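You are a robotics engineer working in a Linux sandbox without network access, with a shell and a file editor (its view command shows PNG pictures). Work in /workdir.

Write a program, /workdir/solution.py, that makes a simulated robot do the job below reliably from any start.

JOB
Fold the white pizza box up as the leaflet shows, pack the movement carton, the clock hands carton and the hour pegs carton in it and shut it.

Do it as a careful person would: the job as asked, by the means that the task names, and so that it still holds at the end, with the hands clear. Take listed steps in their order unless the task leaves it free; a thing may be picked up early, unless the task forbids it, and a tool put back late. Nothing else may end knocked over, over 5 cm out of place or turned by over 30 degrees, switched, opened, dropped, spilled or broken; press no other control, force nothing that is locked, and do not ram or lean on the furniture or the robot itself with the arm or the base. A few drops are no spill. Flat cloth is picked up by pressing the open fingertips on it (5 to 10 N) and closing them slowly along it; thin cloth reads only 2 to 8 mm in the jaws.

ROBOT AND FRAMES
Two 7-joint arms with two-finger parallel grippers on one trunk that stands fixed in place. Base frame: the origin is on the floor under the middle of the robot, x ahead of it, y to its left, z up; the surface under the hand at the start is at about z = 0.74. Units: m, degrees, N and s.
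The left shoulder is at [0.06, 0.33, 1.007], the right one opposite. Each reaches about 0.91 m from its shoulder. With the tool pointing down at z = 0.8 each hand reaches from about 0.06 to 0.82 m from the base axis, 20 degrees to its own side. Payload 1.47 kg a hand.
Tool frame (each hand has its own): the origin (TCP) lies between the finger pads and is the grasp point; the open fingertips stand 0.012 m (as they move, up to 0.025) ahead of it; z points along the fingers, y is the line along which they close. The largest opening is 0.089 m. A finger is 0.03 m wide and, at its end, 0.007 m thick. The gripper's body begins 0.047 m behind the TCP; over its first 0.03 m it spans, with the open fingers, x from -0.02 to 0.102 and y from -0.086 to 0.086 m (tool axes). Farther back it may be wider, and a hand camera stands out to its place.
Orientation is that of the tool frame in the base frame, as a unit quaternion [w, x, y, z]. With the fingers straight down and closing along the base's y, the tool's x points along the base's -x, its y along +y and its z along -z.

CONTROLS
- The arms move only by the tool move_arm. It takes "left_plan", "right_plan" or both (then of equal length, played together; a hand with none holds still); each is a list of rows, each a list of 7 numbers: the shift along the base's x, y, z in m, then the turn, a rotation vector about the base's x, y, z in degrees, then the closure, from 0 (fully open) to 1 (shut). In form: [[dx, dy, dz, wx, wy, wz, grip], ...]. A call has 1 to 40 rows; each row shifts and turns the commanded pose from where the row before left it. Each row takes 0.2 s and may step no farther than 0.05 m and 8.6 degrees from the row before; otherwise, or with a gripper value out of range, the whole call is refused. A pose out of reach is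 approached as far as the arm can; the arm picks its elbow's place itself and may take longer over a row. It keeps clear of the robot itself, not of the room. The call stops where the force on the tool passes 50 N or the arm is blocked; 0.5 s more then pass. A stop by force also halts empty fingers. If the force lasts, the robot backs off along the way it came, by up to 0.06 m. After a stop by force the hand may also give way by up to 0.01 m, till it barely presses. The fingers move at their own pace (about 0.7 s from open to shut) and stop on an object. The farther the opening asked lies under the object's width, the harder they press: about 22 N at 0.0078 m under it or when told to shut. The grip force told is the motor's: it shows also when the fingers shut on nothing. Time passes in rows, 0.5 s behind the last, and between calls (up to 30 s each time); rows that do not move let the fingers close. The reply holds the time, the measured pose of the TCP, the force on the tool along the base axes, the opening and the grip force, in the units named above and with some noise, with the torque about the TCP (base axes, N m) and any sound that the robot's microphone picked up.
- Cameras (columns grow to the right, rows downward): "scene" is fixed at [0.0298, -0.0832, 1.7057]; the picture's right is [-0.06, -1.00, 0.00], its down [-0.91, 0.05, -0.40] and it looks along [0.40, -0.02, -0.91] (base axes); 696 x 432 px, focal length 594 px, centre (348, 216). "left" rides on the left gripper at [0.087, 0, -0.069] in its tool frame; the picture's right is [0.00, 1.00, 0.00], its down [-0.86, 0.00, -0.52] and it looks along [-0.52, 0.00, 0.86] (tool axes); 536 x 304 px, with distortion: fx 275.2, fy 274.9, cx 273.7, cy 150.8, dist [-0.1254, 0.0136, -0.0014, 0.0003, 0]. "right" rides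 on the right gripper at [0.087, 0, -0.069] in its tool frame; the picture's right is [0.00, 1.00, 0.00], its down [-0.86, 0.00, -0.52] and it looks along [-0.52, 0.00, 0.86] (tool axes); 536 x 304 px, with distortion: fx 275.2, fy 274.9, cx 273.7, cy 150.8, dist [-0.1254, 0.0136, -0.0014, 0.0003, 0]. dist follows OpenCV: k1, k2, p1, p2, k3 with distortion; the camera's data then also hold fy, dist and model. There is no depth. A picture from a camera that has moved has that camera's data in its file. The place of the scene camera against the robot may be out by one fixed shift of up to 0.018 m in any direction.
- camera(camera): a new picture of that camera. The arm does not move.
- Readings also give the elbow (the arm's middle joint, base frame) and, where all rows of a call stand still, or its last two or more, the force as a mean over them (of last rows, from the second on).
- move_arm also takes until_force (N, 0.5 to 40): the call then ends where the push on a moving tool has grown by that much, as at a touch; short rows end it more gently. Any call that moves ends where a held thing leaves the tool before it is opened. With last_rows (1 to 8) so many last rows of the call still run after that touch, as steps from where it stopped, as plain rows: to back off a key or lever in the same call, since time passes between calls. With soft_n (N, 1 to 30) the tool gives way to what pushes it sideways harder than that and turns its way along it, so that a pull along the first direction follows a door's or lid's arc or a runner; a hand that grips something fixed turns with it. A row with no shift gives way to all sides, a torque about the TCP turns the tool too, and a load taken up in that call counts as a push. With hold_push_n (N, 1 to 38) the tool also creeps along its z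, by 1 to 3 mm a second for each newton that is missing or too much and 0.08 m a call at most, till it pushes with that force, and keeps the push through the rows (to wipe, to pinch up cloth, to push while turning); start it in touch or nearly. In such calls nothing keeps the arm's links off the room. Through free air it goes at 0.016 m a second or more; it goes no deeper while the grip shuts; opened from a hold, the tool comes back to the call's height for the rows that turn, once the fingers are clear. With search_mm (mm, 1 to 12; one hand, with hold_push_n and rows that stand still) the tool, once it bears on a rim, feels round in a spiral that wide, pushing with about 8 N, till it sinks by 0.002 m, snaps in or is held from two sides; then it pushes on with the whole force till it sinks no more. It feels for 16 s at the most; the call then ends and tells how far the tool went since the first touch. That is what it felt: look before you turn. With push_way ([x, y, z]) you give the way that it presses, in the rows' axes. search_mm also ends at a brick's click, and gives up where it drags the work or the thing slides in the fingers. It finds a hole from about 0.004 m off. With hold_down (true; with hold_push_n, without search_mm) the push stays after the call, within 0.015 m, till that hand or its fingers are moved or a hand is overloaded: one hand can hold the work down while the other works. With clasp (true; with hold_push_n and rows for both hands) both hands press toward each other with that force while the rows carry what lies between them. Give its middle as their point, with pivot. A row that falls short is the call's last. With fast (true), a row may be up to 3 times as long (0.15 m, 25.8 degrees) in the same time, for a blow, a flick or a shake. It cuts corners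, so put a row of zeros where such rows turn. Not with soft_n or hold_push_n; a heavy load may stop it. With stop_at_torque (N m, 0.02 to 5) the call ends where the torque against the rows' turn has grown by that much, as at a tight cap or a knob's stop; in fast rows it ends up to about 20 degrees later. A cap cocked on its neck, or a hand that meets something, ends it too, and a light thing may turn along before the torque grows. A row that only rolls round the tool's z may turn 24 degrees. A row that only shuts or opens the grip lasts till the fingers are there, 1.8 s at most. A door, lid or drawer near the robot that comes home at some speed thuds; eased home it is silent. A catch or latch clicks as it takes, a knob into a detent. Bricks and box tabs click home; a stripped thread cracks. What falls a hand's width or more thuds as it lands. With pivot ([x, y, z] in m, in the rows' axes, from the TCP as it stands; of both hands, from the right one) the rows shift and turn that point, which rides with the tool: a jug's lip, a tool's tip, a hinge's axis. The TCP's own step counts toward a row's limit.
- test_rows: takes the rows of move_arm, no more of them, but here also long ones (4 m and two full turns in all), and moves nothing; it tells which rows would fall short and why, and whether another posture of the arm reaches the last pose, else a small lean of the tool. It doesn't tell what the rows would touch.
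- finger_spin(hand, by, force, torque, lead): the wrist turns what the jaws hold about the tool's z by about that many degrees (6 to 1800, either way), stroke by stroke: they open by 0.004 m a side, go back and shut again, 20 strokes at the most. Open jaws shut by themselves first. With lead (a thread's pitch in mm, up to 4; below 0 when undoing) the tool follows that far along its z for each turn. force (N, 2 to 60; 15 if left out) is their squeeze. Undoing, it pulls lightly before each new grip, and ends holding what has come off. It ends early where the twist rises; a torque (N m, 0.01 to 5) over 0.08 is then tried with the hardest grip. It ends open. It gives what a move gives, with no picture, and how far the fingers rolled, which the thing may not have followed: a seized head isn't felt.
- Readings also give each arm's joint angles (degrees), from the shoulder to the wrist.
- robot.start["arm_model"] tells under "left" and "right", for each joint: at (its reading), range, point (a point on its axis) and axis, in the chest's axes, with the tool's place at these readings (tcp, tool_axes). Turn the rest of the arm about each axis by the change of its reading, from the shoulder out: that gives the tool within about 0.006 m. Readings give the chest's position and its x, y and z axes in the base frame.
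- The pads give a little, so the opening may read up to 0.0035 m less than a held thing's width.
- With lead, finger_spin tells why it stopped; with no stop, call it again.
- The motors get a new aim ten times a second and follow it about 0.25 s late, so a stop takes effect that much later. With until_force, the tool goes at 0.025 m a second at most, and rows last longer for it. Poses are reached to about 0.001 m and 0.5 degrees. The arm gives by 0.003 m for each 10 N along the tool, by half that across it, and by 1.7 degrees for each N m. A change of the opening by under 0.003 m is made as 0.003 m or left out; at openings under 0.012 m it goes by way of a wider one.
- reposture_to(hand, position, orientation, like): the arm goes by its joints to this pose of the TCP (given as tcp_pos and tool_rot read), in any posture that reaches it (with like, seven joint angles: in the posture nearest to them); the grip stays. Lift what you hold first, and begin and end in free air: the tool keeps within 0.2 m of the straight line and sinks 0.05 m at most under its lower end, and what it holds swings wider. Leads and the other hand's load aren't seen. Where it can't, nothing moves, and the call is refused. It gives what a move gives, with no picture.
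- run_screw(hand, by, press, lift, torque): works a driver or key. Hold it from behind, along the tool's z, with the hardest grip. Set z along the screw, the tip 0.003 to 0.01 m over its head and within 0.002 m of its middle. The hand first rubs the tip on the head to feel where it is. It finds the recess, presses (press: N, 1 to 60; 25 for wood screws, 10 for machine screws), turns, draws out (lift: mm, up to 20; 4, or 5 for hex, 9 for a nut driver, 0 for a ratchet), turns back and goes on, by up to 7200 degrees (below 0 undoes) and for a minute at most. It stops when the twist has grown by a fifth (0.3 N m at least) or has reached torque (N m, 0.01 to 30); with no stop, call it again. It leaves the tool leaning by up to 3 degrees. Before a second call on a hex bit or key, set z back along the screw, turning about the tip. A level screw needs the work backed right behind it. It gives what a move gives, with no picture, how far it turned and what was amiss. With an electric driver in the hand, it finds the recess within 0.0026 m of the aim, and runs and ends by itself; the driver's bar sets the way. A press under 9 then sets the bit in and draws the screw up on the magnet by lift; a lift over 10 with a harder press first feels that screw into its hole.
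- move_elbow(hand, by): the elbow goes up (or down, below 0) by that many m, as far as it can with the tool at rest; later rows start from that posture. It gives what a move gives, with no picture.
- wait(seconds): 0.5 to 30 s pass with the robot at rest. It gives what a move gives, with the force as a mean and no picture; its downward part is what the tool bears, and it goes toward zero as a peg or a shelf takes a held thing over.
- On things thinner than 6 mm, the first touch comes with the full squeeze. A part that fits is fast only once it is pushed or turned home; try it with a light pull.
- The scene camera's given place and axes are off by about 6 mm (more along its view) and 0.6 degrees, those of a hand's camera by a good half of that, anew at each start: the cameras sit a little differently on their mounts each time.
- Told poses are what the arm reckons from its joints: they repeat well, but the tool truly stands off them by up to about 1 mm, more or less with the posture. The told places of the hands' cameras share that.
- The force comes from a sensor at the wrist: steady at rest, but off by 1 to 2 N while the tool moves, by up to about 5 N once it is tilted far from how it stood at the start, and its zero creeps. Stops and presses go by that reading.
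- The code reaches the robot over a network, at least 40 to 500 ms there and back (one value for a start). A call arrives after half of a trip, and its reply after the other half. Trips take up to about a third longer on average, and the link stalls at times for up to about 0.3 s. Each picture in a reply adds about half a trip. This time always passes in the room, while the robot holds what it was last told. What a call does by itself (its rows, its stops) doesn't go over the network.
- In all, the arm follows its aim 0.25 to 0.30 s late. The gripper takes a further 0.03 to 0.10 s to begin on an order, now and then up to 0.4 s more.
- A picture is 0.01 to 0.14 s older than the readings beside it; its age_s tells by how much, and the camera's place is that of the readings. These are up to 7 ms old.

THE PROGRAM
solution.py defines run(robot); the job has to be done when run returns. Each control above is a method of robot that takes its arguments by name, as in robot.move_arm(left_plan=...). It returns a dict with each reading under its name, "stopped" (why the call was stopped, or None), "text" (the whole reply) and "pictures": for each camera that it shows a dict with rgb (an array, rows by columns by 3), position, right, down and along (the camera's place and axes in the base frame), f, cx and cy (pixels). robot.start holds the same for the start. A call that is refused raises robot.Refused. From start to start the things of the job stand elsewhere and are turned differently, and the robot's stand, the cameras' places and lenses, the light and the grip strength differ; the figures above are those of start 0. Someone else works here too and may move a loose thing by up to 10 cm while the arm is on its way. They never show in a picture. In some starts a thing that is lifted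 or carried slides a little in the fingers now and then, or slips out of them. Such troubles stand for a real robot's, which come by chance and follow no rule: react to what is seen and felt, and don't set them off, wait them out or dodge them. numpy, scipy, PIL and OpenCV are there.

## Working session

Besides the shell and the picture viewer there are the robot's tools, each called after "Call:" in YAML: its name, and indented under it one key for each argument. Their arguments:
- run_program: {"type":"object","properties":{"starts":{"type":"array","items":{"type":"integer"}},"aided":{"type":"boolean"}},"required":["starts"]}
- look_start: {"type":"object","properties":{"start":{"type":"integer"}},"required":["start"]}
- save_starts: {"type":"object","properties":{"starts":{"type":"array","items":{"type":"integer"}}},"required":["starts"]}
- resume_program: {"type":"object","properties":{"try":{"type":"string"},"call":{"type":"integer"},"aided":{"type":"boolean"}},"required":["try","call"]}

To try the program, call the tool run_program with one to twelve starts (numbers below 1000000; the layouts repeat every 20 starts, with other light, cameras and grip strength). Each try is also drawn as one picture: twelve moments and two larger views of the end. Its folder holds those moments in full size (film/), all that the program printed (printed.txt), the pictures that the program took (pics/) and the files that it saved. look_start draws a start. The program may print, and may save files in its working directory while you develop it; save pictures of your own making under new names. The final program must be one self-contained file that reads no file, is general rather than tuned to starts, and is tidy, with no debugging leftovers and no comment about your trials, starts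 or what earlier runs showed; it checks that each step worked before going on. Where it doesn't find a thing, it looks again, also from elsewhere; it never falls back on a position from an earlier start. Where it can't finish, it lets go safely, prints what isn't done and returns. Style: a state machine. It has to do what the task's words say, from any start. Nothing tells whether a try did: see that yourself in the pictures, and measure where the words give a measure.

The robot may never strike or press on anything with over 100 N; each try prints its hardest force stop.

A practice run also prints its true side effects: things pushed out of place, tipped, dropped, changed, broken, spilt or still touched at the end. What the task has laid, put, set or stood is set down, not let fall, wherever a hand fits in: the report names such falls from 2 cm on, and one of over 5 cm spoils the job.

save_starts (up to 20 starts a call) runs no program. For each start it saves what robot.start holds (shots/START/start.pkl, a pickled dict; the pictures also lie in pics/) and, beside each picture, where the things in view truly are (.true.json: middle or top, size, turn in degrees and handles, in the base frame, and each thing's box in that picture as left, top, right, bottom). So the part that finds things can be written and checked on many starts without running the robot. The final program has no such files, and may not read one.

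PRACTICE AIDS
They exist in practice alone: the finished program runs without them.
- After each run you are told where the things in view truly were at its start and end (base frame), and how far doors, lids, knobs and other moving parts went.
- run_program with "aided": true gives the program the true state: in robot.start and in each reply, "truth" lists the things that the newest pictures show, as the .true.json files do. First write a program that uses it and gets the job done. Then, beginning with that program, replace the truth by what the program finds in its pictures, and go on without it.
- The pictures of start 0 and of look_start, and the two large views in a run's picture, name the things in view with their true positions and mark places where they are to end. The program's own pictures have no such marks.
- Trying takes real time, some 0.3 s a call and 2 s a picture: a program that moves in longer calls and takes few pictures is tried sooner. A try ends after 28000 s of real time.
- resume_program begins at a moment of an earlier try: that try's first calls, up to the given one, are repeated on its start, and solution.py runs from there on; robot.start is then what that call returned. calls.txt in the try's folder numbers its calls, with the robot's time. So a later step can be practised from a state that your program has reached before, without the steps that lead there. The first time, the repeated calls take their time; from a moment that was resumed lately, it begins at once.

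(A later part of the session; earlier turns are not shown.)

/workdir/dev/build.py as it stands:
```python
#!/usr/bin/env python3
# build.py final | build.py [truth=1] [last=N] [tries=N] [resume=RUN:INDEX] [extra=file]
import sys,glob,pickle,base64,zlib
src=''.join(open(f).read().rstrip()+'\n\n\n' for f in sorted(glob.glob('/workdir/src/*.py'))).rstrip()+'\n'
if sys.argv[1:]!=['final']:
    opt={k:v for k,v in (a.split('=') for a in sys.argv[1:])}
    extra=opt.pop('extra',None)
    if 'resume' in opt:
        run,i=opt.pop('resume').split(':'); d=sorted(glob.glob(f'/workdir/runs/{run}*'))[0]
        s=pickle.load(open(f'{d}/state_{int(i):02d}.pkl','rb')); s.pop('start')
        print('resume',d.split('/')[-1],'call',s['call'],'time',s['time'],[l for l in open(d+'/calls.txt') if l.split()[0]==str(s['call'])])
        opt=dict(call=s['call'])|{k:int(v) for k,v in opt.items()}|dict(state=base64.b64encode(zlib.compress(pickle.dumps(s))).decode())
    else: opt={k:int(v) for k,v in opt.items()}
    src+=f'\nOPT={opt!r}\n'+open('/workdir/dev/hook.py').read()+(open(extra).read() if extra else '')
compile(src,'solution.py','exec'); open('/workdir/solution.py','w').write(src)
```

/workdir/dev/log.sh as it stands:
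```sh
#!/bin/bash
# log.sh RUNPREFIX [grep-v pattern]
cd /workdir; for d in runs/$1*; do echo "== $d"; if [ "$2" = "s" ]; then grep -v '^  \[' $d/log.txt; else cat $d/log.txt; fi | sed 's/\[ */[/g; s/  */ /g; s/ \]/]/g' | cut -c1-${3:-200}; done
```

Call:
run_program:
  starts: [246]
  aided: true

```text
start 246: the program ran to its end; ended at 718 s after 314 calls; force stops 0; side effects: none; picture: runs/112_start246/film.png
truly, at the start (base frame, m): white pizza box middle [0.524, -0.078, 0.741], turned -174.0 degrees; movement carton middle [0.454, 0.223, 0.763], turned -88.0 degrees; white pizza box inside top [0.524, -0.08, 0.743], turned -174.0 degrees; clock hands carton middle [0.538, 0.225, 0.76], turned -88.0 degrees; hour pegs carton middle [0.613, 0.227, 0.761], turned -88.0 degrees; order goods board middle [0.533, 0.225, 0.746], turned -88.0 degrees; white pizza box inner wall middle [0.506, 0.092, 0.741], turned to 0.0 degrees (shut 90.0, open 0.0); white pizza box wall top middle [0.509, 0.065, 0.741], turned to -0.0 degrees (shut 90.0, open 0.0); white pizza box right side middle [0.403, -0.091, 0.741], turned to 0.0 degrees (shut 90.0, open 0.0); white pizza box right back ear middle [0.416, -0.206, 0.741], turned to 0.0 degrees (shut 90.0, open 0.0); white pizza box front wall middle [0.512, 0.037, 0.741], turned to -0.0 degrees (shut 90.0, open 0.0); white pizza box back wall middle [0.536, -0.194, 0.741], turned to -0.0 degrees (shut 90.0, open 0.0); white pizza box right front ear middle [0.391, 0.026, 0.741], turned to -0.0 degrees (shut 90.0, open 0.0); white pizza box left front ear middle [0.632, 0.051, 0.741], turned to -0.0 degrees (shut 90.0, open 0.0); white pizza box right lid wing middle [0.438, -0.319, 0.741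], turned to 0.0 degrees (shut 90.0, open 0.0); white pizza box lid middle [0.548, -0.304, 0.741], turned to 0.0 degrees (shut 90.0, open 0.0)
truly, at the end (base frame, m): white pizza box middle [0.494, -0.099, 0.742], turned -172.0 degrees; movement carton middle [0.454, 0.223, 0.763], turned -88.0 degrees; white pizza box inside top [0.495, -0.101, 0.743], turned -172.0 degrees; clock hands carton middle [0.538, 0.225, 0.76], turned -88.0 degrees; hour pegs carton middle [0.613, 0.227, 0.761], turned -88.0 degrees; white pizza box wall top middle [0.482, -0.011, 0.79], turned to 94.0 degrees (shut 90.0, open 0.0); white pizza box back wall middle [0.511, -0.214, 0.741], turned to -0.0 degrees (shut 90.0, open 0.0); white pizza box right back ear middle [0.439, -0.197, 0.766], turned to 89.2 degrees (shut 90.0, open 0.0); white pizza box front wall middle [0.481, -0.008, 0.766], turned to 89.4 degrees (shut 90.0, open 0.0); white pizza box left back ear middle [0.576, -0.178, 0.766], turned to 87.1 degrees (shut 90.0, open 0.0); white pizza box inner wall middle [0.482, -0.015, 0.766], turned to 85.1 degrees (shut 90.0, open 0.0); white pizza box lid middle [0.527, -0.324, 0.741], turned to 0.0 degrees (shut 90.0, open 0.0); white pizza box left front ear middle [0.549, -0.002, 0.766], turned to 89.6 degrees (shut 90.0, open 0.0); white pizza box right lid wing middle [0.417, -0.343, 0.742], turned to 0.0 degrees (shut 90.0, open 0.0); white pizza box left lid wing middle [0.637, -0.311, 0.742], turned to 0.0 degrees (shut 90.0, open 0.0); white pizza box right side middle [0.399, -0.113, 0.766], turned to 89.8 degrees (shut 90.0, open 0.0)
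truly, parts that move: white pizza box inner wall turns from 90 (shut) to 0 (open) degrees: 0 at the start, 0 to 109.7 on the way, 85.1 at the end; white pizza box wall top turns from 90 (shut) to 0 (open) degrees: -0 at the start, -0 to 97.1 on the way, 94 at the end; white pizza box right side turns from 90 (shut) to 0 (open) degrees: 0 at the start, 0 to 152.3 on the way, 89.8 at the end; white pizza box right back ear turns from 90 (shut) to 0 (open) degrees: 0 at the start, -51.3 to 155.1 on the way, 89.2 at the end; white pizza box front wall turns from 90 (shut) to 0 (open) degrees: -0 at the start, -0 to 90.5 on the way, 89.4 at the end; white pizza box back wall turns from 90 (shut) to 0 (open) degrees: -0 at the start, -0.9 to -0 on the way, -0 at the end; white pizza box right front ear turns from 90 (shut) to 0 (open) degrees: -0 at the start, -51.3 to 151.9 on the way, 89.6 at the end; white pizza box left front ear turns from 90 (shut) to 0 (open) degrees: -0 at the start, -25.1 to 150.1 on the way, 89.6 at the end
The box is folded, packed and shut.
```

```bash
cd /workdir; dev/log.sh 112 x 170 | sed -n '/STATE 7/,$p' | head -42; dev/log.sh 112 s 170 | grep "STATE\|FAILED\|PRINT"; export OMP_NUM_THREADS=1 OPENBLAS_NUM_THREADS=1; cd dev; python3 - <<'E'
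import cv2,numpy as np
d='/workdir/runs/109_start246/pics/'
ims=[cv2.imread(d+f) for f in ('235_right.png','251_left.png','260_left.png','278_left.png')]
cv2.imwrite('/workdir/v/a.png',np.vstack([np.hstack(ims[:2]),np.hstack(ims[2:])]))
E
```

```text
STATE 7 fold and lock the front wall try 1 call 199 t 459 22:13:17
 PLAN margin 18 box [501. -62. 8.6] -> [497. -100. 8.] work left cam0 lean12@-90 [0. 91. 18.] hold right cam-0 lean35@-90 [0. -55. 7.] 4.6s
 [202] 472 raise_elbow left elbow off 34 left hand out of reach, approached as far as the arm can=row 1
 LOOK 203 seen 0.93 moved [-0.8 -0.5 -0.2] err -1.3 0.3 -0.01 
 [204] 475 slide_box l[-99.4 -45.7 65.] F[-0.3 -0.6 0.4] w36
 [205] 477 lower_to l[-98.3 -44.4 29.5] F[0.1 -0.3 0.5] w36
 [206] 479 slide_box l[-99.8 -44.9 29.4] F[0. -0.4 0.3] w3
 [207] 481 slide_box l[-108. -80.2 29.5] F[0.2 -0.3 0.2] w3
 [208] 483 slide_box l[-99.8 -45. 29.6] F[0.1 -0.2 0.2] w36
 [209] 485 lift_off l[-98.7 -44.8 125.4] F[-0. -0.3 -0.1] w36
 LOOK 210 seen 0.92 moved [-2.7 0.7 0.2] err -0.2 -0.1 -0.18 
 PLAN margin 18 box [494.3 -99.3 8.2] work left cam0 lean12@-90 [0. 91. 18.] hold right cam-0 lean35@-90 [0. -55. 7.] 0.0s
 LOOK 214 seen 0.96 moved [-0. 0.8 0.1] err -0.2 0.8 -0.09 
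 [215] 497 come_down_on r[-0.9 -96.2 65.1] F[0.2 0.3 -0.2] w0
 [216] 501 lower_to r[0.7 -63. 19.4] F[0.3 0.3 -0.1] w0
 [217] 503 touch_down r[1.1 -57.8 5.8] F[-0.4 0.2 2.1] w0 STOP touch
 [218] 504 press r[0.5 -58.1 4.9] F[1.2 0.3 8.7] w0
 [219] 506 press r[0.7 -58. 4.5] F[1.2 -0.2 23.9] w0
 [220] 508 press r[0.7 -58. 4.4] F[0.9 0.5 29.3] w0 mean 28
 LOOK 221 seen 0.98 moved [-0.5 0.1 -0.1] err -0.7 0.7 -0.22 
 [222] 510 get_under l[4.3 168.9 66.6] F[-0. -0.8 0.1] w62
 [223] 513 lower_to l[4. 170.1 9.3] F[-0.3 -0.5 0.1] w62
 [224] 515 touch_down l[3.8 170. 6.1] F[0. -0.5 -0.1] w62 STOP touch
 [225] 517 get_under l[4.7 163.4 5.7] F[-1. 7.4 2.9] w64 mean 5
 [226] 519 get_under l[5. 163.3 7.4] F[-1.5 7. 1.8] w63
 [227] 521 get_under l[-1.1 161.2 7.5] F[-2.6 6.5 1.8] w63
 [228] 523 get_under l[1.1 156.9 25.1] F[0.1 5.4 0.3] w63
 [229] 528 crease_strip l[0.1 34.9 82.] F[1.3 1. 1.9] w62
 [230] 530 crease_strip l[-0.2 35. 81.8] F[1.1 0.6 2.6] w62 r[1.1 -59. 4.2] F[0.8 -1.2 29.4] w0
 [231] 533 crease_strip l[1.6 117.5 72.3] F[-0.1 -0.5 0.3] w62
 [232] 534 crease_strip l[1.7 136.7 112.4] F[0.1 -0.3 0.1] w62
 [233] 535 check l[0.2 130.4 149.1] F[0.1 -0.5 0.1] w62
 LOOK 234 seen 0.93 lead 24 moved [-0.3 -0.6 0.] err -1.3 0.7 0.00 fw 40/39 wt 29/30 iw 1/1
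 [235] 538 curl_strip l[0.4 174.7 65.3] F[-0.1 0. 0.2] w0
 [236] 541 curl_strip l[-0.1 81.8 76.3] F[0.4 0.6 3.1] w0
 [237] 544 curl_strip l[0.5 74. 52.8] F[-0.1 -0.4 7.1] w0
 [238] 547 curl_strip l[0.5 74. 52.8] F[-0.1 -0.4 7.1] w0 r[1.4 -58.4 4.2] F[0.8 -1.3 29.1] w0
 [239] 550 curl_strip l[1.6 46.2 47.2] F[0.3 0.6 2.6] w0
 [240] 554 curl_strip l[-0.3 63.4 19.] F[1.6 -10.5 2.8] w0
 [241] 557 curl_strip l[-0.4 64. 18.9] F[0.6 -9.2 4.2] w0 r[1.2 -57.4 4.3] F[0.7 -0.2 29.5] w0
 [242] 559 curl_strip l[-0.7 54.4 18.8] F[-0.4 -0.8 2.1] w0
 [243] 560 curl_strip l[0.5 55.1 108.7] F[0.5 -0.3 0.1] w0
STATE 0 find the things try 1 call 0 t 0 22:03:11
STATE 1 raise the near side try 1 call 27 t 56 22:04:06
STATE 2 raise the far side try 1 call 70 t 158 22:06:39
STATE 3 turn in the near front ear try 1 call 107 t 242 22:08:36
STATE 4 turn in the far front ear try 1 call 126 t 288 22:09:33
STATE 5 turn in the near back ear try 1 call 158 t 362 22:11:06
STATE 6 turn in the far back ear try 1 call 180 t 413 22:12:16
STATE 7 fold and lock the front wall try 1 call 199 t 459 22:13:17
FAILED fold and lock the front wall
STATE 7 fold and lock the front wall try 2 call 258 t 599 22:17:08
PRINT The box is folded, packed and shut.
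```

View /workdir/v/a.png

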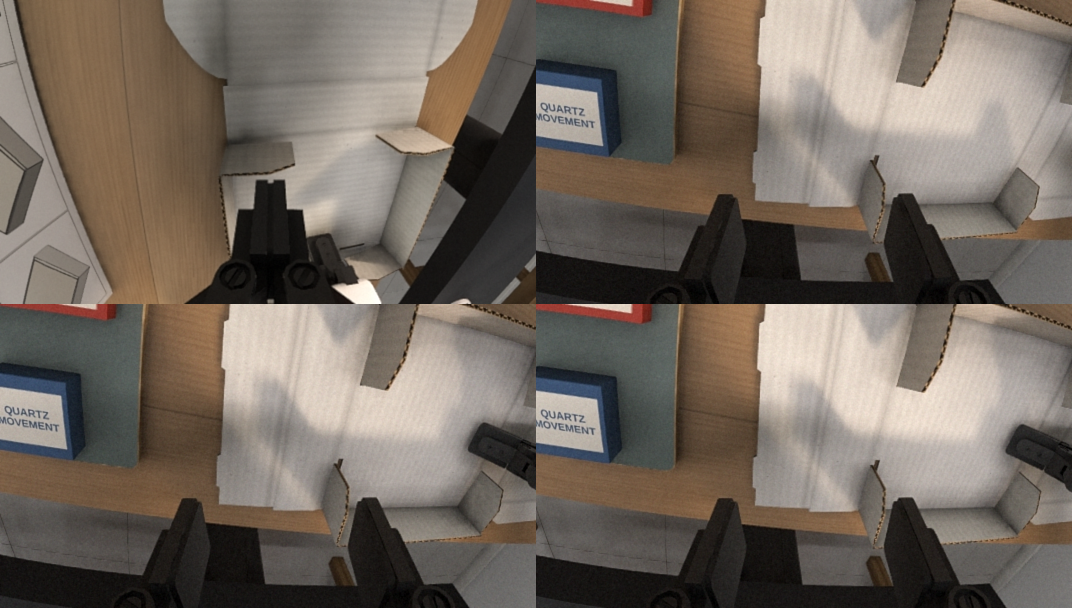

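```bash
cd /workdir; dev/log.sh 112 x 150 | sed -n '/\[243\]/,$p' | grep -v "come_down\|press \|touch_down" | head -75
```

```text
 [243] 560 curl_strip l[0.5 55.1 108.7] F[0.5 -0.3 0.1] w0
 [244] 562 roll_strip l[0.2 96.6 31.4] F[-0.4 -0.9 -0.2] w67
 [245] 566 roll_strip l[0. 71.6 51.1] F[-0.4 0.3 -0.1] w46
 [246] 570 roll_strip l[-0.1 79.4 32.3] F[-3.4 0.6 12.2] w51
 [247] 572 roll_strip l[-0.1 79.8 32.3] F[-2.2 -2.7 13.5] w51
 [248] 573 roll_strip l[0.1 80.4 31.7] F[-1.1 -10.3 13.8] w51
 [249] 576 roll_strip l[0.2 81.3 31.5] F[-1.3 -8.9 14.1] w51 r[1.1 -57.3 4.3] F[1. 0.7 29.3] w0
 [250] 578 roll_strip l[0.3 82.1 24.8] F[-2.4 -8.4 12.5] w49
 [251] 579 roll_strip l[0.1 92.6 20.1] F[-0.7 0.7 1.] w66
 [252] 580 roll_strip l[0.4 87.3 99.6] F[0.7 0.2 0.4] w65
 [253] 582 check l[-0.3 130.9 150.1] F[-0.2 -0.6 0.] w65
 LOOK 254 seen 0.71 lead -7 moved [-0.2 -0.8 -0.1] err -1.3 -1.3 -0.18 fw 51/51 wt 41/47 iw 40/44 fs 79/86
 LOOK 256 seen 0.79 lead 28 moved [0.3 -0.4 -0.] err -1.0 -1.7 -0.21 fw 50/51 wt 40/47 iw 56/44
 [258] 599 lift_off r[-1.8 -135.2 123.2] F[0.1 0.5 -0.3] w0
FAILED fold and lock the front wall
STATE 7 fold and lock the front wall try 2 call 258 t 599 22:17:08
 PLAN margin 18 box [493.6 -100.3 8.1] work left cam0 lean12@-90 [0. 91. 18.] hold right cam-0 lean35@-90 [0. -55. 7.] 0.0s
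 LOOK 261 seen 0.97 lead 36 moved [-0.5 0.7 0.1] err -0.8 -0.3 -0.07 fw 51/50 wt 58/47 iw 32/44
 [263] 610 lower_to r[-0.1 -63.9 18.6] F[0.2 0.4 -0.1] w0
 LOOK 268 seen 1.00 moved [0.1 0. -0.1] err -1.5 -0.8 -0.15 wt 58/47 iw 32/44
 [269] 619 curl_strip l[0. 175. 64.9] F[-0.1 -0.3 0.1] w0
 [270] 623 curl_strip l[-0.2 82.8 74.3] F[0.1 -0.1 0.2] w0
 [271] 626 curl_strip l[0.1 74.9 54.2] F[-2.9 1.4 9.8] w0
 [272] 629 curl_strip l[0.1 74.4 54.1] F[-2.5 0.6 9.3] w0 r[-0.2 -58.4 4.3] F[0.4 -0.3 30.4] w0
 [273] 631 curl_strip l[0.6 45.9 46.2] F[0.4 -1.1 0.1] w0
 [274] 635 curl_strip l[-0.3 72.5 13.4] F[0.1 -0.1 0.2] w0
 [275] 639 curl_strip l[-0.3 72.4 13.4] F[0.2 -0.1 0.] w0 r[-0.2 -58.4 4.3] F[-0.1 0. 30.9] w0
 [276] 640 curl_strip l[-0.5 54.7 16.8] F[0.5 0.4 -0.1] w0
 [277] 642 curl_strip l[-0.6 55.2 107.3] F[0. 0.2 0.1] w0
 [278] 644 roll_strip l[0.1 95.9 32.5] F[-0.4 -0.9 0.2] w67
 [279] 647 roll_strip l[0.4 72.3 50.5] F[0.3 0.8 -0.9] w46
 [280] 652 roll_strip l[-0. 82.9 24.9] F[0.4 2.7 5.] w30
 [281] 654 roll_strip l[0. 85.6 23.3] F[-0.7 0.8 4.4] w26
 [282] 656 roll_strip l[0.4 90.9 24.2] F[-4.5 4.1 11.3] w14
 [283] 658 roll_strip l[0.5 90.8 24.2] F[-4. 3.3 8.8] w14 r[-0.2 -58.4 4.3] F[0.7 -0.2 30.2] w0
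 [284] 659 roll_strip l[0.6 90.9 24.1] F[-7.9 10.3 24.6] w14
 [285] 661 roll_strip l[0.4 93.2 15.] F[-0.2 0. 0.4] w36
 [286] 662 roll_strip l[-0.2 88.4 95.4] F[0.1 -0. -0.2] w36
 [287] 664 check l[0.4 128.7 149.8] F[-0.1 -0.2 0.4] w36
 LOOK 288 seen 0.91 lead 51 moved [-0. -0.6 -0.1] err -1.4 -1.2 -0.30 fw 89/90 wt 76/77 iw 103/102
 [289] 668 lock_strip l[0.4 89.4 70.9] F[0.3 -0.1 0.4] w31
 [290] 672 lower_to l[-0.1 88.7 8.8] F[-0. -0.2 0.5] w31
 [291] 674 lock_strip l[-0.3 89.7 8.1] F[-1.3 3.6 1.8] w11
 [292] 676 lock_strip l[-0.3 89.2 9.1] F[0.2 -0. 0.3] w31
 [293] 677 lock_strip l[-0.3 89.7 78.5] F[-0.1 -0.3 0.2] w31
 [294] 679 lock_strip l[0.2 84.6 64.8] F[0.1 -0.4 0.4] w0
 [299] 690 lock_strip l[-6.2 92.1 74.6] F[0. 0. 0.2] w0
 [300] 692 lock_strip l[45.1 84.7 64.2] F[0.2 -0.5 0.2] w0
 [305] 701 lock_strip l[39. 91.1 75.7] F[0.1 -0.2 0.4] w0
 [306] 703 lock_strip l[-45.1 85.3 64.2] F[-0. -0.2 0.4] w0
 [311] 712 lock_strip l[-50.8 91.4 77.2] F[0.2 -0.3 -0.4] w0
 [312] 714 check l[0.1 130.4 151.] F[-0.2 -0.4 0.4] w0
 LOOK 313 seen 0.89 lead 56 moved [0. 0.2 -0.1] err -1.8 -1.2 -0.11 fw 88/89 wt 76/94 iw 103/85
 [314] 718 lift_off r[-3.8 -136.9 124.] F[0.3 0.6 -0.5] w0
 DONE 314
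PRINT The box is folded, packed and shut.
```

```bash
cd /workdir; for d in runs/103* runs/105* runs/110*; do echo "== $d"; sed 's/\[ */[/g; s/  */ /g; s/ \]/]/g' $d/log.txt | sed -n '/STATE 7 .* try 1/,/STATE 8\|try 2/p' | grep "roll_strip\|LOOK.*fw\|lock_strip" | sed 's/ r\[.*//; s/seen.*err//; s/roll_strip //' | cut -c1-70 | awk 'NR<=12' | sed 's/^ \[[0-9]*\] [0-9]* //' | tr '\n' '|' | sed 's/lock_strip.*//' ; echo; done 2>/dev/null
```

```text
== runs/103_start141
 LOOK 233  0.2 2.0 0.02 fw 40/39 wt 23/26 iw 4/1|l[-0.2 96.2 32.6] F[-0.3 -0.6 0.3] w67|l[1.2 71.6 51.8] F[0.4 0.9 -0.3] w46|l[0.1 81.7 24.6] F[-0.4 0.7 3.8] w31|l[0.2 85.2 23.2] F[0.6 -1.4 3.4] w26|l[0.1 86.7 24.1] F[-5.2 -0.3 9.5] w18|l[0.4 89.3 24.3] F[-3.5 0.3 8.] w14|l[0.6 89.4 24.3] F[-11.1 3.5 19.9] w14|l[0.3 93.2 15.5] F[-0.2 0.4 0.3] w36|l[0.6 88.6 94.6] F[0.5 0.8 0.5] w36| LOOK 253  0.1 1.0 0.10 fw 89/90 wt 90/77 iw 90/102|
== runs/103_start143
 LOOK 253  -1.6 -0.7 0.17 fw 38/38 wt 30/30 iw 2/1|l[0.7 96.9 32.2] F[0.4 -0.7 0.4] w67|l[-0.6 71.8 51.2] F[0.5 0.6 -0.4] w46|l[1.3 81.7 26.5] F[0.2 0.3 5.1] w32|l[0.7 84.6 25.7] F[-1. 1.8 7.1] w26|l[0.9 87. 25.6] F[-0.5 -1.6 8.3] w21|l[0.7 89.1 26.] F[-2. 3.2 12.4] w17|l[1. 91.1 25.9] F[-8.1 11.4 23.6] w14|l[-1.4 92.6 15.2] F[-0.5 -0.2 0.6] w36|l[-1.1 88.4 94.6] F[-0.5 -0.1 0.2] w36| LOOK 273  -1.2 -2.0 -0.01 fw 89/90 wt 76/78 iw 103/100|
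== runs/103_start144
 LOOK 241  -1.8 1.3 -0.19 fw 43/36 wt 21/32 iw 2/1|l[-0.3 96.7 32.3] F[-0.5 1.3 -0.3] w67|l[0.5 71.1 51.6] F[-1.3 2.5 -1.3] w47|l[-1.4 84. 22.7] F[-0.7 -1.9 0.4] w32 STOP stopped in row 1|l[-1.4 85.1 22.9] F[-1.4 0.2 3.] w28|l[-1.4 87.8 23.7] F[-1.9 -0.5 6.4] w19|l[-1.2 90.6 24.2] F[-1. 6. 8.9] w14|l[-1.3 90.6 24.2] F[-1.3 9.8 19.8] w14|l[0. 92. 14.5] F[-0.6 1. -0.4] w36|l[0.3 86.9 94.3] F[-0.3 1.1 -0.7] w36| LOOK 261  -1.2 -0.6 -0.18 fw 89/90 wt 76/78 iw 103/101|
== runs/103_start145
 LOOK 242  -0.9 2.0 0.09 fw 39/37 wt 24/30 iw 5/1|l[-0.1 96.9 30.8] F[0.4 0. 0.2] w67|l[0.7 71.5 51.4] F[-0.3 1.2 0.] w46|l[0.5 82.5 25.5] F[0.5 0.5 3.7] w31|l[0.8 84.1 25.3] F[-1.5 -0.8 6.4] w25|l[0.7 85.1 25.6] F[-3.6 -2.7 12.8] w22|l[1. 86.4 25.7] F[-3.4 -2. 12.9] w20|l[1.1 86.9 25.6] F[-9. 0.1 22.4] w20|l[-0.1 93. 14.8] F[0.6 -1.7 -0.7] w37|l[-0.6 89. 95.6] F[-0.2 0.7 -0.1] w36| LOOK 262  -1.1 0.3 0.08 fw 51/52 wt 40/57 iw 40/49 fs 77/86| LOOK 264  -0.5 0.6 0.08 fw 52/52 wt 59/57 iw 46/49|
== runs/103_start146
 LOOK 232  -2.2 1.4 0.17 fw 35/37 wt 36/31 iw -1/2|l[-0.4 96.1 31.7] F[0.2 0.2 -0.1] w67|l[0.6 71.7 51.3] F[0.2 1.1 -0.3] w46|l[0.2 81.6 25.2] F[0.1 0.7 4.3] w32|l[0.6 84.1 23.5] F[0.1 -2.1 3.7] w26|l[0.5 86.8 24.1] F[-1.8 5.5 4.5] w19 STOP stopped in row 3 |l[0.8 89.8 24.7] F[-3.2 9.5 6.] w14|l[0.9 89.9 24.6] F[-5.6 8.1 22.5] w14|l[0.6 93.2 14.9] F[0.1 0.7 -0.2] w36|l[0.3 88.1 95.9] F[0.2 0.2 -0.5] w36| LOOK 252  -2.2 0.5 0.03 fw 90/90 wt 76/78 iw 103/101|
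== runs/103_start147
 LOOK 232  -2.3 -0.0 0.03 fw 39/39 wt 28/27 iw 1/1|l[0.4 97. 30.7] F[0.1 0.2 0.7] w67|l[-0.7 71.9 51.3] F[-0.3 2.4 0.4] w46|l[0.4 82.9 24.9] F[-0.8 1.2 4.1] w32|l[0.1 86.3 21.8] F[0.2 -1. 1.1] w27 STOP stopped in row 3 (|l[-0.2 87.9 22.4] F[-0.4 -1.9 6.1] w21|l[-0.2 91.3 22.7] F[-3.3 4.7 10.7] w14|l[-0.1 91.5 22.6] F[-8.4 6.8 21.] w14|l[-0.4 91.1 16.1] F[0.5 0.3 0.4] w36|l[-0.4 86.3 96.6] F[0.3 0.3 0.] w36| LOOK 252  -1.6 -1.4 -0.09 fw 88/90 wt 90/78 iw 90/101|
== runs/103_start148
 LOOK 220  -1.9 0.0 0.00 fw 40/39 wt 28/28 iw 1/2|l[0.8 96.9 30.7] F[0.7 -0.3 -0.2] w67|l[-0.1 71.2 51.8] F[0.5 1.5 0.1] w46|l[0.3 82.8 24.5] F[-0.9 0.2 2.9] w31|l[0.4 85.1 24.4] F[-1.7 0.7 7.] w25|l[0.5 86.8 24.9] F[-1.8 -2.1 9.1] w21|l[0.5 90.6 25.2] F[-4.9 4.4 13.8] w14|l[0.6 90.7 25.2] F[-7.7 6.4 25.] w14|l[0.1 93. 15.4] F[0. 0.3 -0.3] w36|l[-0.6 87.8 94.8] F[0. 0.3 -0.5] w36| LOOK 240  -1.9 -0.8 -0.05 fw 90/90 wt 76/78 iw 103/100|
== runs/103_start152
 LOOK 239  -0.1 0.3 0.12 fw 37/37 wt 30/30 iw 2/1|l[0.8 96.6 31.1] F[0. -0.3 0.3] w67|l[-0.3 71.9 51.8] F[-0.3 1.2 0.9] w46|l[-0.2 82.2 23.8] F[-0.7 -1.2 3.5] w32|l[-0.1 83.7 23.6] F[-1.1 -0.9 3.8] w27|l[-0.3 86.1 24.3] F[-2.4 -3. 7.1] w20|l[-0.1 89.5 24.8] F[-4.8 1.1 9.8] w14|l[-0. 89.7 24.8] F[-10.8 5.4 21.8] w14|l[0. 91.2 15.1] F[-0.1 -0.4 0.2] w36|l[-0.9 86.2 95.4] F[-0.4 -0.3 0.3] w36| LOOK 259  0.1 -0.3 -0.03 fw 90/90 wt 76/78 iw 103/101|
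== runs/103_start154
 LOOK 246  1.2 1.7 -0.08 fw 43/39 wt 16/27 iw 7/1|l[0.7 96.2 31.6] F[0.8 0.2 -0.4] w67|l[-0.2 71.9 50.7] F[0.7 1.4 -0.5] w46|l[0.2 83. 23.2] F[0.5 -2.5 0.7] w30|l[0.1 84.7 22.2] F[2.4 -2.5 0.4] w27|l[0.3 85.9 23.] F[-1.8 -4.3 4.6] w21|l[0.4 89.4 23.2] F[-5.4 0.3 8.] w14|l[0.6 89.4 23.2] F[-8.3 2.5 16.6] w14|l[-0.1 91.9 16.1] F[0.7 0.2 -0.9] w36|l[-0.3 86.4 96.2] F[0.8 0.5 -0.9] w36| LOOK 266  1.0 1.2 0.07 fw 90/90 wt 90/78 iw 90/101|
== runs/103_start79
 LOOK 258  -0.0 1.5 0.11 fw 43/36 wt 22/33 iw 3/1|l[0.5 96.3 33.4] F[-0.7 0.2 -0.4] w67|l[-0.3 72.4 51.5] F[-0.9 2.4 1.6] w46|l[-0.1 82.5 24.7] F[-0.5 0.7 4.4] w32|l[-0.2 84.8 24.8] F[-2.3 1.3 5.4] w26|l[-0.2 86.2 25.1] F[0.1 -5.2 6.9] w22|l[-0.2 87.2 25.2] F[-1. -1.5 8.6] w20|l[-0.2 87.7 25.1] F[-5.5 3.2 18.8] w19|l[-1.1 92.1 15.8] F[-1.5 -2.5 0.] w37|l[0.3 88.5 96.4] F[-0.7 -0. 0.1] w36| LOOK 278  0.3 -0.2 -0.06 fw 51/52 wt 41/56 iw 40/49 fs 78/86| LOOK 280  -0.2 0.1 -0.04 fw 52/52 wt 36/56 iw 40/49|
== runs/103_start80
 LOOK 299  -2.0 1.1 -0.11 fw 31/36 wt 39/31 iw 2/2|l[-0.2 96.5 31.9] F[-0.5 0.2 0.2] w67|l[0.2 71.5 51.1] F[-0.4 1.7 -0.6] w46|l[0. 83.1 24.4] F[-0.8 -0.3 4.] w32|l[-1.1 85.6 22.2] F[-0.4 -0.4 2.8] w28 STOP stopped in row |l[-1. 90.6 23.8] F[-1.9 3.9 6.7] w14|l[-1. 90.7 23.9] F[-2. 4.8 8.] w14|l[-0.9 90.7 23.9] F[-2.6 11.6 19.7] w14|l[-0.9 92. 15.5] F[-0.5 0.4 0.1] w36|l[-0.8 87.3 95.] F[-0.7 0.7 -0.2] w36| LOOK 319  -1.4 -0.4 -0.16 fw 89/90 wt 76/77 iw 103/102|
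== runs/103_start89
 LOOK 237  -0.2 -0.1 -0.19 fw 49/37 wt 12/31 iw 2/2|l[0.2 96.2 32.1] F[0.5 1.6 0.4] w67|l[0.5 72.3 51.5] F[-0.2 3. -0.7] w46|l[0.8 84.3 22.7] F[0.9 1.3 3.3] w31|l[0.6 87. 21.1] F[1.6 0.1 1.1] w28 STOP stopped in row 3 (l|l[0.6 91.4 22.5] F[-1.2 7.9 8.] w14|l[0.8 91.2 22.5] F[-1. 7.3 8.] w14|l[0.8 91.2 22.4] F[-0.7 9.8 17.4] w14|l[1.2 93.3 15.1] F[1. 1. 0.6] w36|l[0.6 88.8 95.] F[1. 1. 0.1] w36| LOOK 257  -0.0 -1.8 -0.38 fw 88/90 wt 90/77 iw 90/102|
== runs/105_start89

== runs/110_start247
 LOOK 227  -1.9 0.7 0.20 fw 36/38 wt 35/29 iw -2/1|l[1.2 97.9 31.3] F[1.2 -0.1 -0.5] w67|l[-0.3 71.1 51.4] F[1.4 1.5 -0.4] w46|l[0.8 83.5 24.] F[0.6 -0.4 2.9] w32|l[1.1 84.9 23.5] F[1.2 -1.5 2.4] w27|l[1. 85.6 23.6] F[1.3 -5.3 6.4] w24|l[1.1 86.1 23.7] F[1. -4.8 7.] w23|l[1.1 86.2 23.6] F[-3.4 -0.2 20.4] w22|l[-0.2 92.1 16.1] F[1.4 -3.6 -1.1] w39|l[1. 88.7 97.] F[0.7 0. -0.4] w38| LOOK 247  -1.6 -0.7 0.03 fw 51/52 wt 41/56 iw 40/44 fs 79/88| LOOK 250  -0.6 -0.1 -0.09 fw 49/52 wt 36/56 iw 67/44|
== runs/110_start255
 LOOK 272  -1.0 1.3 -0.03 fw 39/38 wt 29/30 iw 2/1|l[0.7 96.6 31.5] F[-0.4 -0.2 -0.2] w67|l[0.2 71.5 51.] F[-1.1 0.9 0.1] w46|l[0.2 81.5 24.8] F[0.7 -0.3 2.8] w33|l[0.4 84.5 23.9] F[-2. -1.8 5.1] w26|l[0.4 85.1 23.9] F[-1.3 -4.8 7.1] w25|l[0.3 85.2 23.9] F[-1.5 -4.7 7.2] w25|l[0.3 84.8 23.9] F[-8.2 -3.1 18.1] w25|l[-0. 90.9 17.5] F[0.1 -3.7 2.5] w41|l[-0.7 88.4 96.4] F[-0.6 -0.4 -0.2] w40| LOOK 292  -1.3 -0.5 -0.17 fw 51/52 wt 40/57 iw 40/38 fs 78/86| LOOK 294  -1.1 -0.4 -0.22 fw 51/52 wt 37/57 iw 60/38|
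```

```bash
cd /workdir; python3 dev/build.py final; diff solution.py keep/solution_109.py; cp solution.py keep/solution_113.py; rm -rf keep/src_113; cp -r src keep/src_113
```

```text
1323c1323
<     if hand.force @ flap.out < 2 or not -20 < (hand.pose.tcp - path[-1].tcp) @ flap.out < 17:
---
>     if hand.force @ flap.out < 2 or not -20 < (hand.pose.tcp - path[-1].tcp) @ flap.out < 11:
```

Call:
run_program:
  starts: [300,301,303,304,305,306,307,308,309,310,311,315]

```text
start 300: the program ran to its end; ended at 1170 s after 629 calls; force stops 0; side effects: none; picture: runs/113_start300/film.png
truly, at the start (base frame, m): white pizza box middle [0.423, -0.136, 0.741], turned -174.0 degrees; movement carton middle [0.559, 0.178, 0.763], turned 100.0 degrees; white pizza box inside top [0.423, -0.138, 0.743], turned -174.0 degrees; clock hands carton middle [0.475, 0.163, 0.76], turned 100.0 degrees; hour pegs carton middle [0.401, 0.15, 0.761], turned 100.0 degrees; white pizza box left side middle [0.543, -0.123, 0.741], turned to 0.0 degrees (shut 90.0, open 0.0); white pizza box back wall middle [0.436, -0.252, 0.741], turned to -0.0 degrees (shut 90.0, open 0.0); white pizza box front wall middle [0.41, -0.021, 0.741], turned to -0.0 degrees (shut 90.0, open 0.0); box folding leaflet middle [0.672, -0.198, 0.873], turned -84.0 degrees; white pizza box right side middle [0.303, -0.15, 0.741], turned to 0.0 degrees (shut 90.0, open 0.0); white pizza box wall top middle [0.407, 0.007, 0.741], turned to -0.0 degrees (shut 90.0, open 0.0); white pizza box left back ear middle [0.556, -0.238, 0.741], turned to 0.0 degrees (shut 90.0, open 0.0); white pizza box left front ear middle [0.53, -0.006, 0.741], turned to -0.0 degrees (shut 90.0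, open 0.0); white pizza box inner wall middle [0.404, 0.034, 0.741], turned to 0.0 degrees (shut 90.0, open 0.0); white pizza box right back ear middle [0.316, -0.265, 0.741], turned to 0.0 degrees (shut 90.0, open 0.0); white pizza box right front ear middle [0.29, -0.033, 0.741], turned to -0.0 degrees (shut 90.0, open 0.0)
truly, at the end (base frame, m): white pizza box middle [0.35, -0.254, 0.741], turned 180.0 degrees; white pizza box back wall middle [0.35, -0.347, 0.766], turned to 87.4 degrees (shut 90.0, open 0.0); green cloth middle [0.482, 0.429, 0.757], its own corners [[0.441, 0.544, 0.741], [0.47, 0.452, 0.74], [0.598, 0.333, 0.741], [0.418, 0.392, 0.741]], 25% lying open; white pizza box left back ear middle [0.419, -0.343, 0.766], turned to 89.4 degrees (shut 90.0, open 0.0); white pizza box lid middle [0.35, -0.261, 0.791], turned to 92.4 degrees (shut 90.0, open 0.0); white pizza box right lid wing middle [0.26, -0.258, 0.772], turned to 97.1 degrees (shut 90.0, open 0.0); white pizza box right side middle [0.253, -0.254, 0.766], turned to 90.0 degrees (shut 90.0, open 0.0); white pizza box left lid wing middle [0.439, -0.258, 0.772], turned to 96.9 degrees (shut 90.0, open 0.0); white pizza box left side middle [0.446, -0.254, 0.766], turned to 89.9 degrees (shut 90.0, open 0.0); white pizza box wall top middle [0.35, -0.166, 0.79], turned to 92.8 degrees (shut 90.0, open 0.0); white pizza box lid flap middle [0.35, -0.174, 0.771], turned to 87.2 degrees (shut 90.0, open 0.0); white pizza box inner wall middle [0.35, -0.169, 0.766], turned to 86.4 degrees (shut 90.0, open 0.0); white pizza box front wall middle [0.35, -0.162, 0.766], turned to 89.4 degrees (shut 90.0, open 0.0); order goods board middle [0.48, 0.164, 0.746], turned 100.0 degrees
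truly, parts that move: white pizza box left side turns from 90 (shut) to 0 (open) degrees: 0 at the start, 0 to 156.5 on the way, 89.9 at the end; white pizza box back wall turns from 90 (shut) to 0 (open) degrees: -0 at the start, -0.2 to 90.5 on the way, 87.4 at the end; white pizza box front wall turns from 90 (shut) to 0 (open) degrees: -0 at the start, -0 to 90.6 on the way, 89.4 at the end; white pizza box right side turns from 90 (shut) to 0 (open) degrees: 0 at the start, 0 to 149.3 on the way, 90 at the end; white pizza box wall top turns from 90 (shut) to 0 (open) degrees: -0 at the start, -0 to 96.9 on the way, 92.8 at the end; white pizza box left back ear turns from 90 (shut) to 0 (open) degrees: 0 at the start, -65.6 to 155.3 on the way, 89.4 at the end; white pizza box left front ear turns from 90 (shut) to 0 (open) degrees: -0 at the start, -65.7 to 150.8 on the way, 89.6 at the end; white pizza box inner wall turns from 90 (shut) to 0 (open) degrees: 0 at the start, 0 to 110.4 on the way, 86.4 at the end
pack the third carton: the hour pegs carton is not in view
The box is folded, packed and shut.

start 301: the program ran to its end; ended at 892 s after 505 calls; force stops 0; side effects: none; picture: runs/113_start301/film.png
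truly, at the start (base frame, m): white pizza box middle [0.459, -0.158, 0.741], turned 178.0 degrees; movement carton middle [0.408, 0.162, 0.763], turned -103.0 degrees; white pizza box inside top [0.459, -0.159, 0.743], turned 178.0 degrees; clock hands carton middle [0.491, 0.142, 0.76], turned -103.0 degrees; hour pegs carton middle [0.564, 0.125, 0.761], turned -103.0 degrees; white pizza box front wall middle [0.462, -0.041, 0.741], turned to -0.0 degrees (shut 90.0, open 0.0); white pizza box wall top middle [0.463, -0.014, 0.741], turned to -0.0 degrees (shut 90.0, open 0.0); order goods board middle [0.486, 0.143, 0.746], turned -103.0 degrees; white pizza box right side middle [0.338, -0.154, 0.741], turned to 0.0 degrees (shut 90.0, open 0.0); white pizza box inner wall middle [0.464, 0.014, 0.741], turned to 0.0 degrees (shut 90.0, open 0.0); white pizza box right front ear middle [0.342, -0.037, 0.741], turned to -0.0 degrees (shut 90.0, open 0.0); white pizza box left side middle [0.58, -0.161, 0.741], turned to 0.0 degrees (shut 90.0, open 0.0); white pizza box left front ear middle [0.583, -0.044, 0.741], turned to -0.0 degrees (shut 90.0, open 0.0); white pizza box back wall middle [0.456, -0.274, 0.741], turned to -0.0 degrees (shut 90.0, open 0.0); white pizza box right back ear middle [0.335, -0.27, 0.741], turned to 0.0 degrees (shut 90.0, open 0.0); white pizza box left back ear middle [0.577, -0.277, 0.741], turned to 0.0 degrees (shut 90.0, open 0.0)
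truly, at the end (base frame, m): white pizza box middle [0.489, -0.155, 0.741], turned 163.0 degrees; green cloth middle [0.532, 0.429, 0.757], its own corners [[0.491, 0.544, 0.741], [0.52, 0.452, 0.74], [0.648, 0.333, 0.741], [0.468, 0.392, 0.741]], 25% lying open; white pizza box back wall middle [0.462, -0.244, 0.766], turned to 87.4 degrees (shut 90.0, open 0.0); white pizza box left back ear middle [0.53, -0.26, 0.766], turned to 89.4 degrees (shut 90.0, open 0.0); white pizza box lid middle [0.487, -0.162, 0.791], turned to 92.4 degrees (shut 90.0, open 0.0); white pizza box right lid wing middle [0.402, -0.133, 0.772], turned to 95.9 degrees (shut 90.0, open 0.0); white pizza box right side middle [0.397, -0.127, 0.766], turned to 89.5 degrees (shut 90.0, open 0.0)
truly, parts that move: white pizza box front wall turns from 90 (shut) to 0 (open) degrees: -0 at the start, -0 to 90.8 on the way, 89.4 at the end; white pizza box wall top turns from 90 (shut) to 0 (open) degrees: -0 at the start, -0 to 97.1 on the way, 91.9 at the end; white pizza box right side turns from 90 (shut) to 0 (open) degrees: 0 at the start, 0 to 148.4 on the way, 89.5 at the end; white pizza box inner wall turns from 90 (shut) to 0 (open) degrees: 0 at the start, 0 to 110.1 on the way, 87.2 at the end; white pizza box right front ear turns from 90 (shut) to 0 (open) degrees: -0 at the start, -36 to 149.1 on the way, 89.6 at the end; white pizza box left side turns from 90 (shut) to 0 (open) degrees: 0 at the start, 0 to 144.7 on the way, 89.4 at the end; white pizza box left front ear turns from 90 (shut) to 0 (open) degrees: -0 at the start, -24 to 146.4 on the way, 89.6 at the end; white pizza box back wall turns from 90 (shut) to 0 (open) degrees: -0 at the start, -0.1 to 90.5 on the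 way, 87.4 at the end
The box is folded, packed and shut.

start 303: the program ran to its end; ended at 1004 s after 547 calls; force stops 0; side effects: none; picture: runs/113_start303/film.png
truly, at the start (base frame, m): white pizza box middle [0.421, -0.148, 0.741], turned 178.0 degrees; movement carton middle [0.546, 0.197, 0.763], turned 92.0 degrees; white pizza box inside top [0.421, -0.15, 0.743], turned 178.0 degrees; clock hands carton middle [0.461, 0.194, 0.76], turned 92.0 degrees; hour pegs carton middle [0.386, 0.191, 0.761], turned 92.0 degrees; order goods board middle [0.466, 0.194, 0.746], turned 92.0 degrees; white pizza box left side middle [0.542, -0.152, 0.741], turned to 0.0 degrees (shut 90.0, open 0.0); box folding leaflet middle [0.683, -0.167, 0.873], turned -87.0 degrees; white pizza box front wall middle [0.425, -0.032, 0.741], turned to -0.0 degrees (shut 90.0, open 0.0); white pizza box back wall middle [0.417, -0.264, 0.741], turned to -0.0 degrees (shut 90.0, open 0.0); white pizza box wall top middle [0.426, -0.004, 0.741], turned to -0.0 degrees (shut 90.0, open 0.0); white pizza box right side middle [0.3, -0.144, 0.741], turned to 0.0 degrees (shut 90.0, open 0.0); white pizza box left front ear middle [0.546, -0.035, 0.741], turned to -0.0 degrees (shut 90.0, open 0.0); white pizza box inner wall middle [0.427, 0.024, 0.741], turned to 0.0 degrees (shut 90.0, open 0.0); white pizza box left back ear middle [0.538, -0.268, 0.741], turned to 0.0 degrees (shut 90.0, open 0.0); white pizza box right front ear middle [0.304, -0.026, 0.741], turned to -0.0 degrees (shut 90.0, open 0.0)
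truly, at the end (base frame, m): white pizza box middle [0.378, -0.232, 0.741], turned -173.0 degrees; green cloth middle [0.482, 0.479, 0.757], its own corners [[0.441, 0.594, 0.741], [0.47, 0.502, 0.74], [0.598, 0.383, 0.741], [0.418, 0.442, 0.741]], 25% lying open; white pizza box right back ear middle [0.32, -0.328, 0.766], turned to 89.4 degrees (shut 90.0, open 0.0); white pizza box back wall middle [0.389, -0.324, 0.766], turned to 87.4 degrees (shut 90.0, open 0.0); white pizza box left back ear middle [0.457, -0.312, 0.766], turned to 89.4 degrees (shut 90.0, open 0.0); white pizza box lid middle [0.379, -0.239, 0.79], turned to 92.6 degrees (shut 90.0, open 0.0); white pizza box right lid wing middle [0.289, -0.246, 0.771], turned to 94.9 degrees (shut 90.0, open 0.0); white pizza box right side middle [0.282, -0.243, 0.766], turned to 89.4 degrees (shut 90.0, open 0.0); white pizza box left lid wing middle [0.468, -0.225, 0.771], turned to 96.5 degrees (shut 90.0, open 0.0); white pizza box left side middle [0.474, -0.221, 0.766], turned to 89.3 degrees (shut 90.0, open 0.0); white pizza box wall top middle [0.368, -0.144, 0.79], turned to 91.3 degrees (shut 90.0, open 0.0); white pizza box lid flap middle [0.369, -0.152, 0.77], turned to 87.0 degrees (shut 90.0, open 0.0); order goods board middle [0.466, 0.194, 0.746], turned 92.0 degrees; white pizza box inner wall middle [0.368, -0.148, 0.766], turned to 87.9 degrees (shut 90.0, open 0.0); white pizza box front wall middle [0.367, -0.141, 0.766], turned to 89.4 degrees (shut 90.0, open 0.0)
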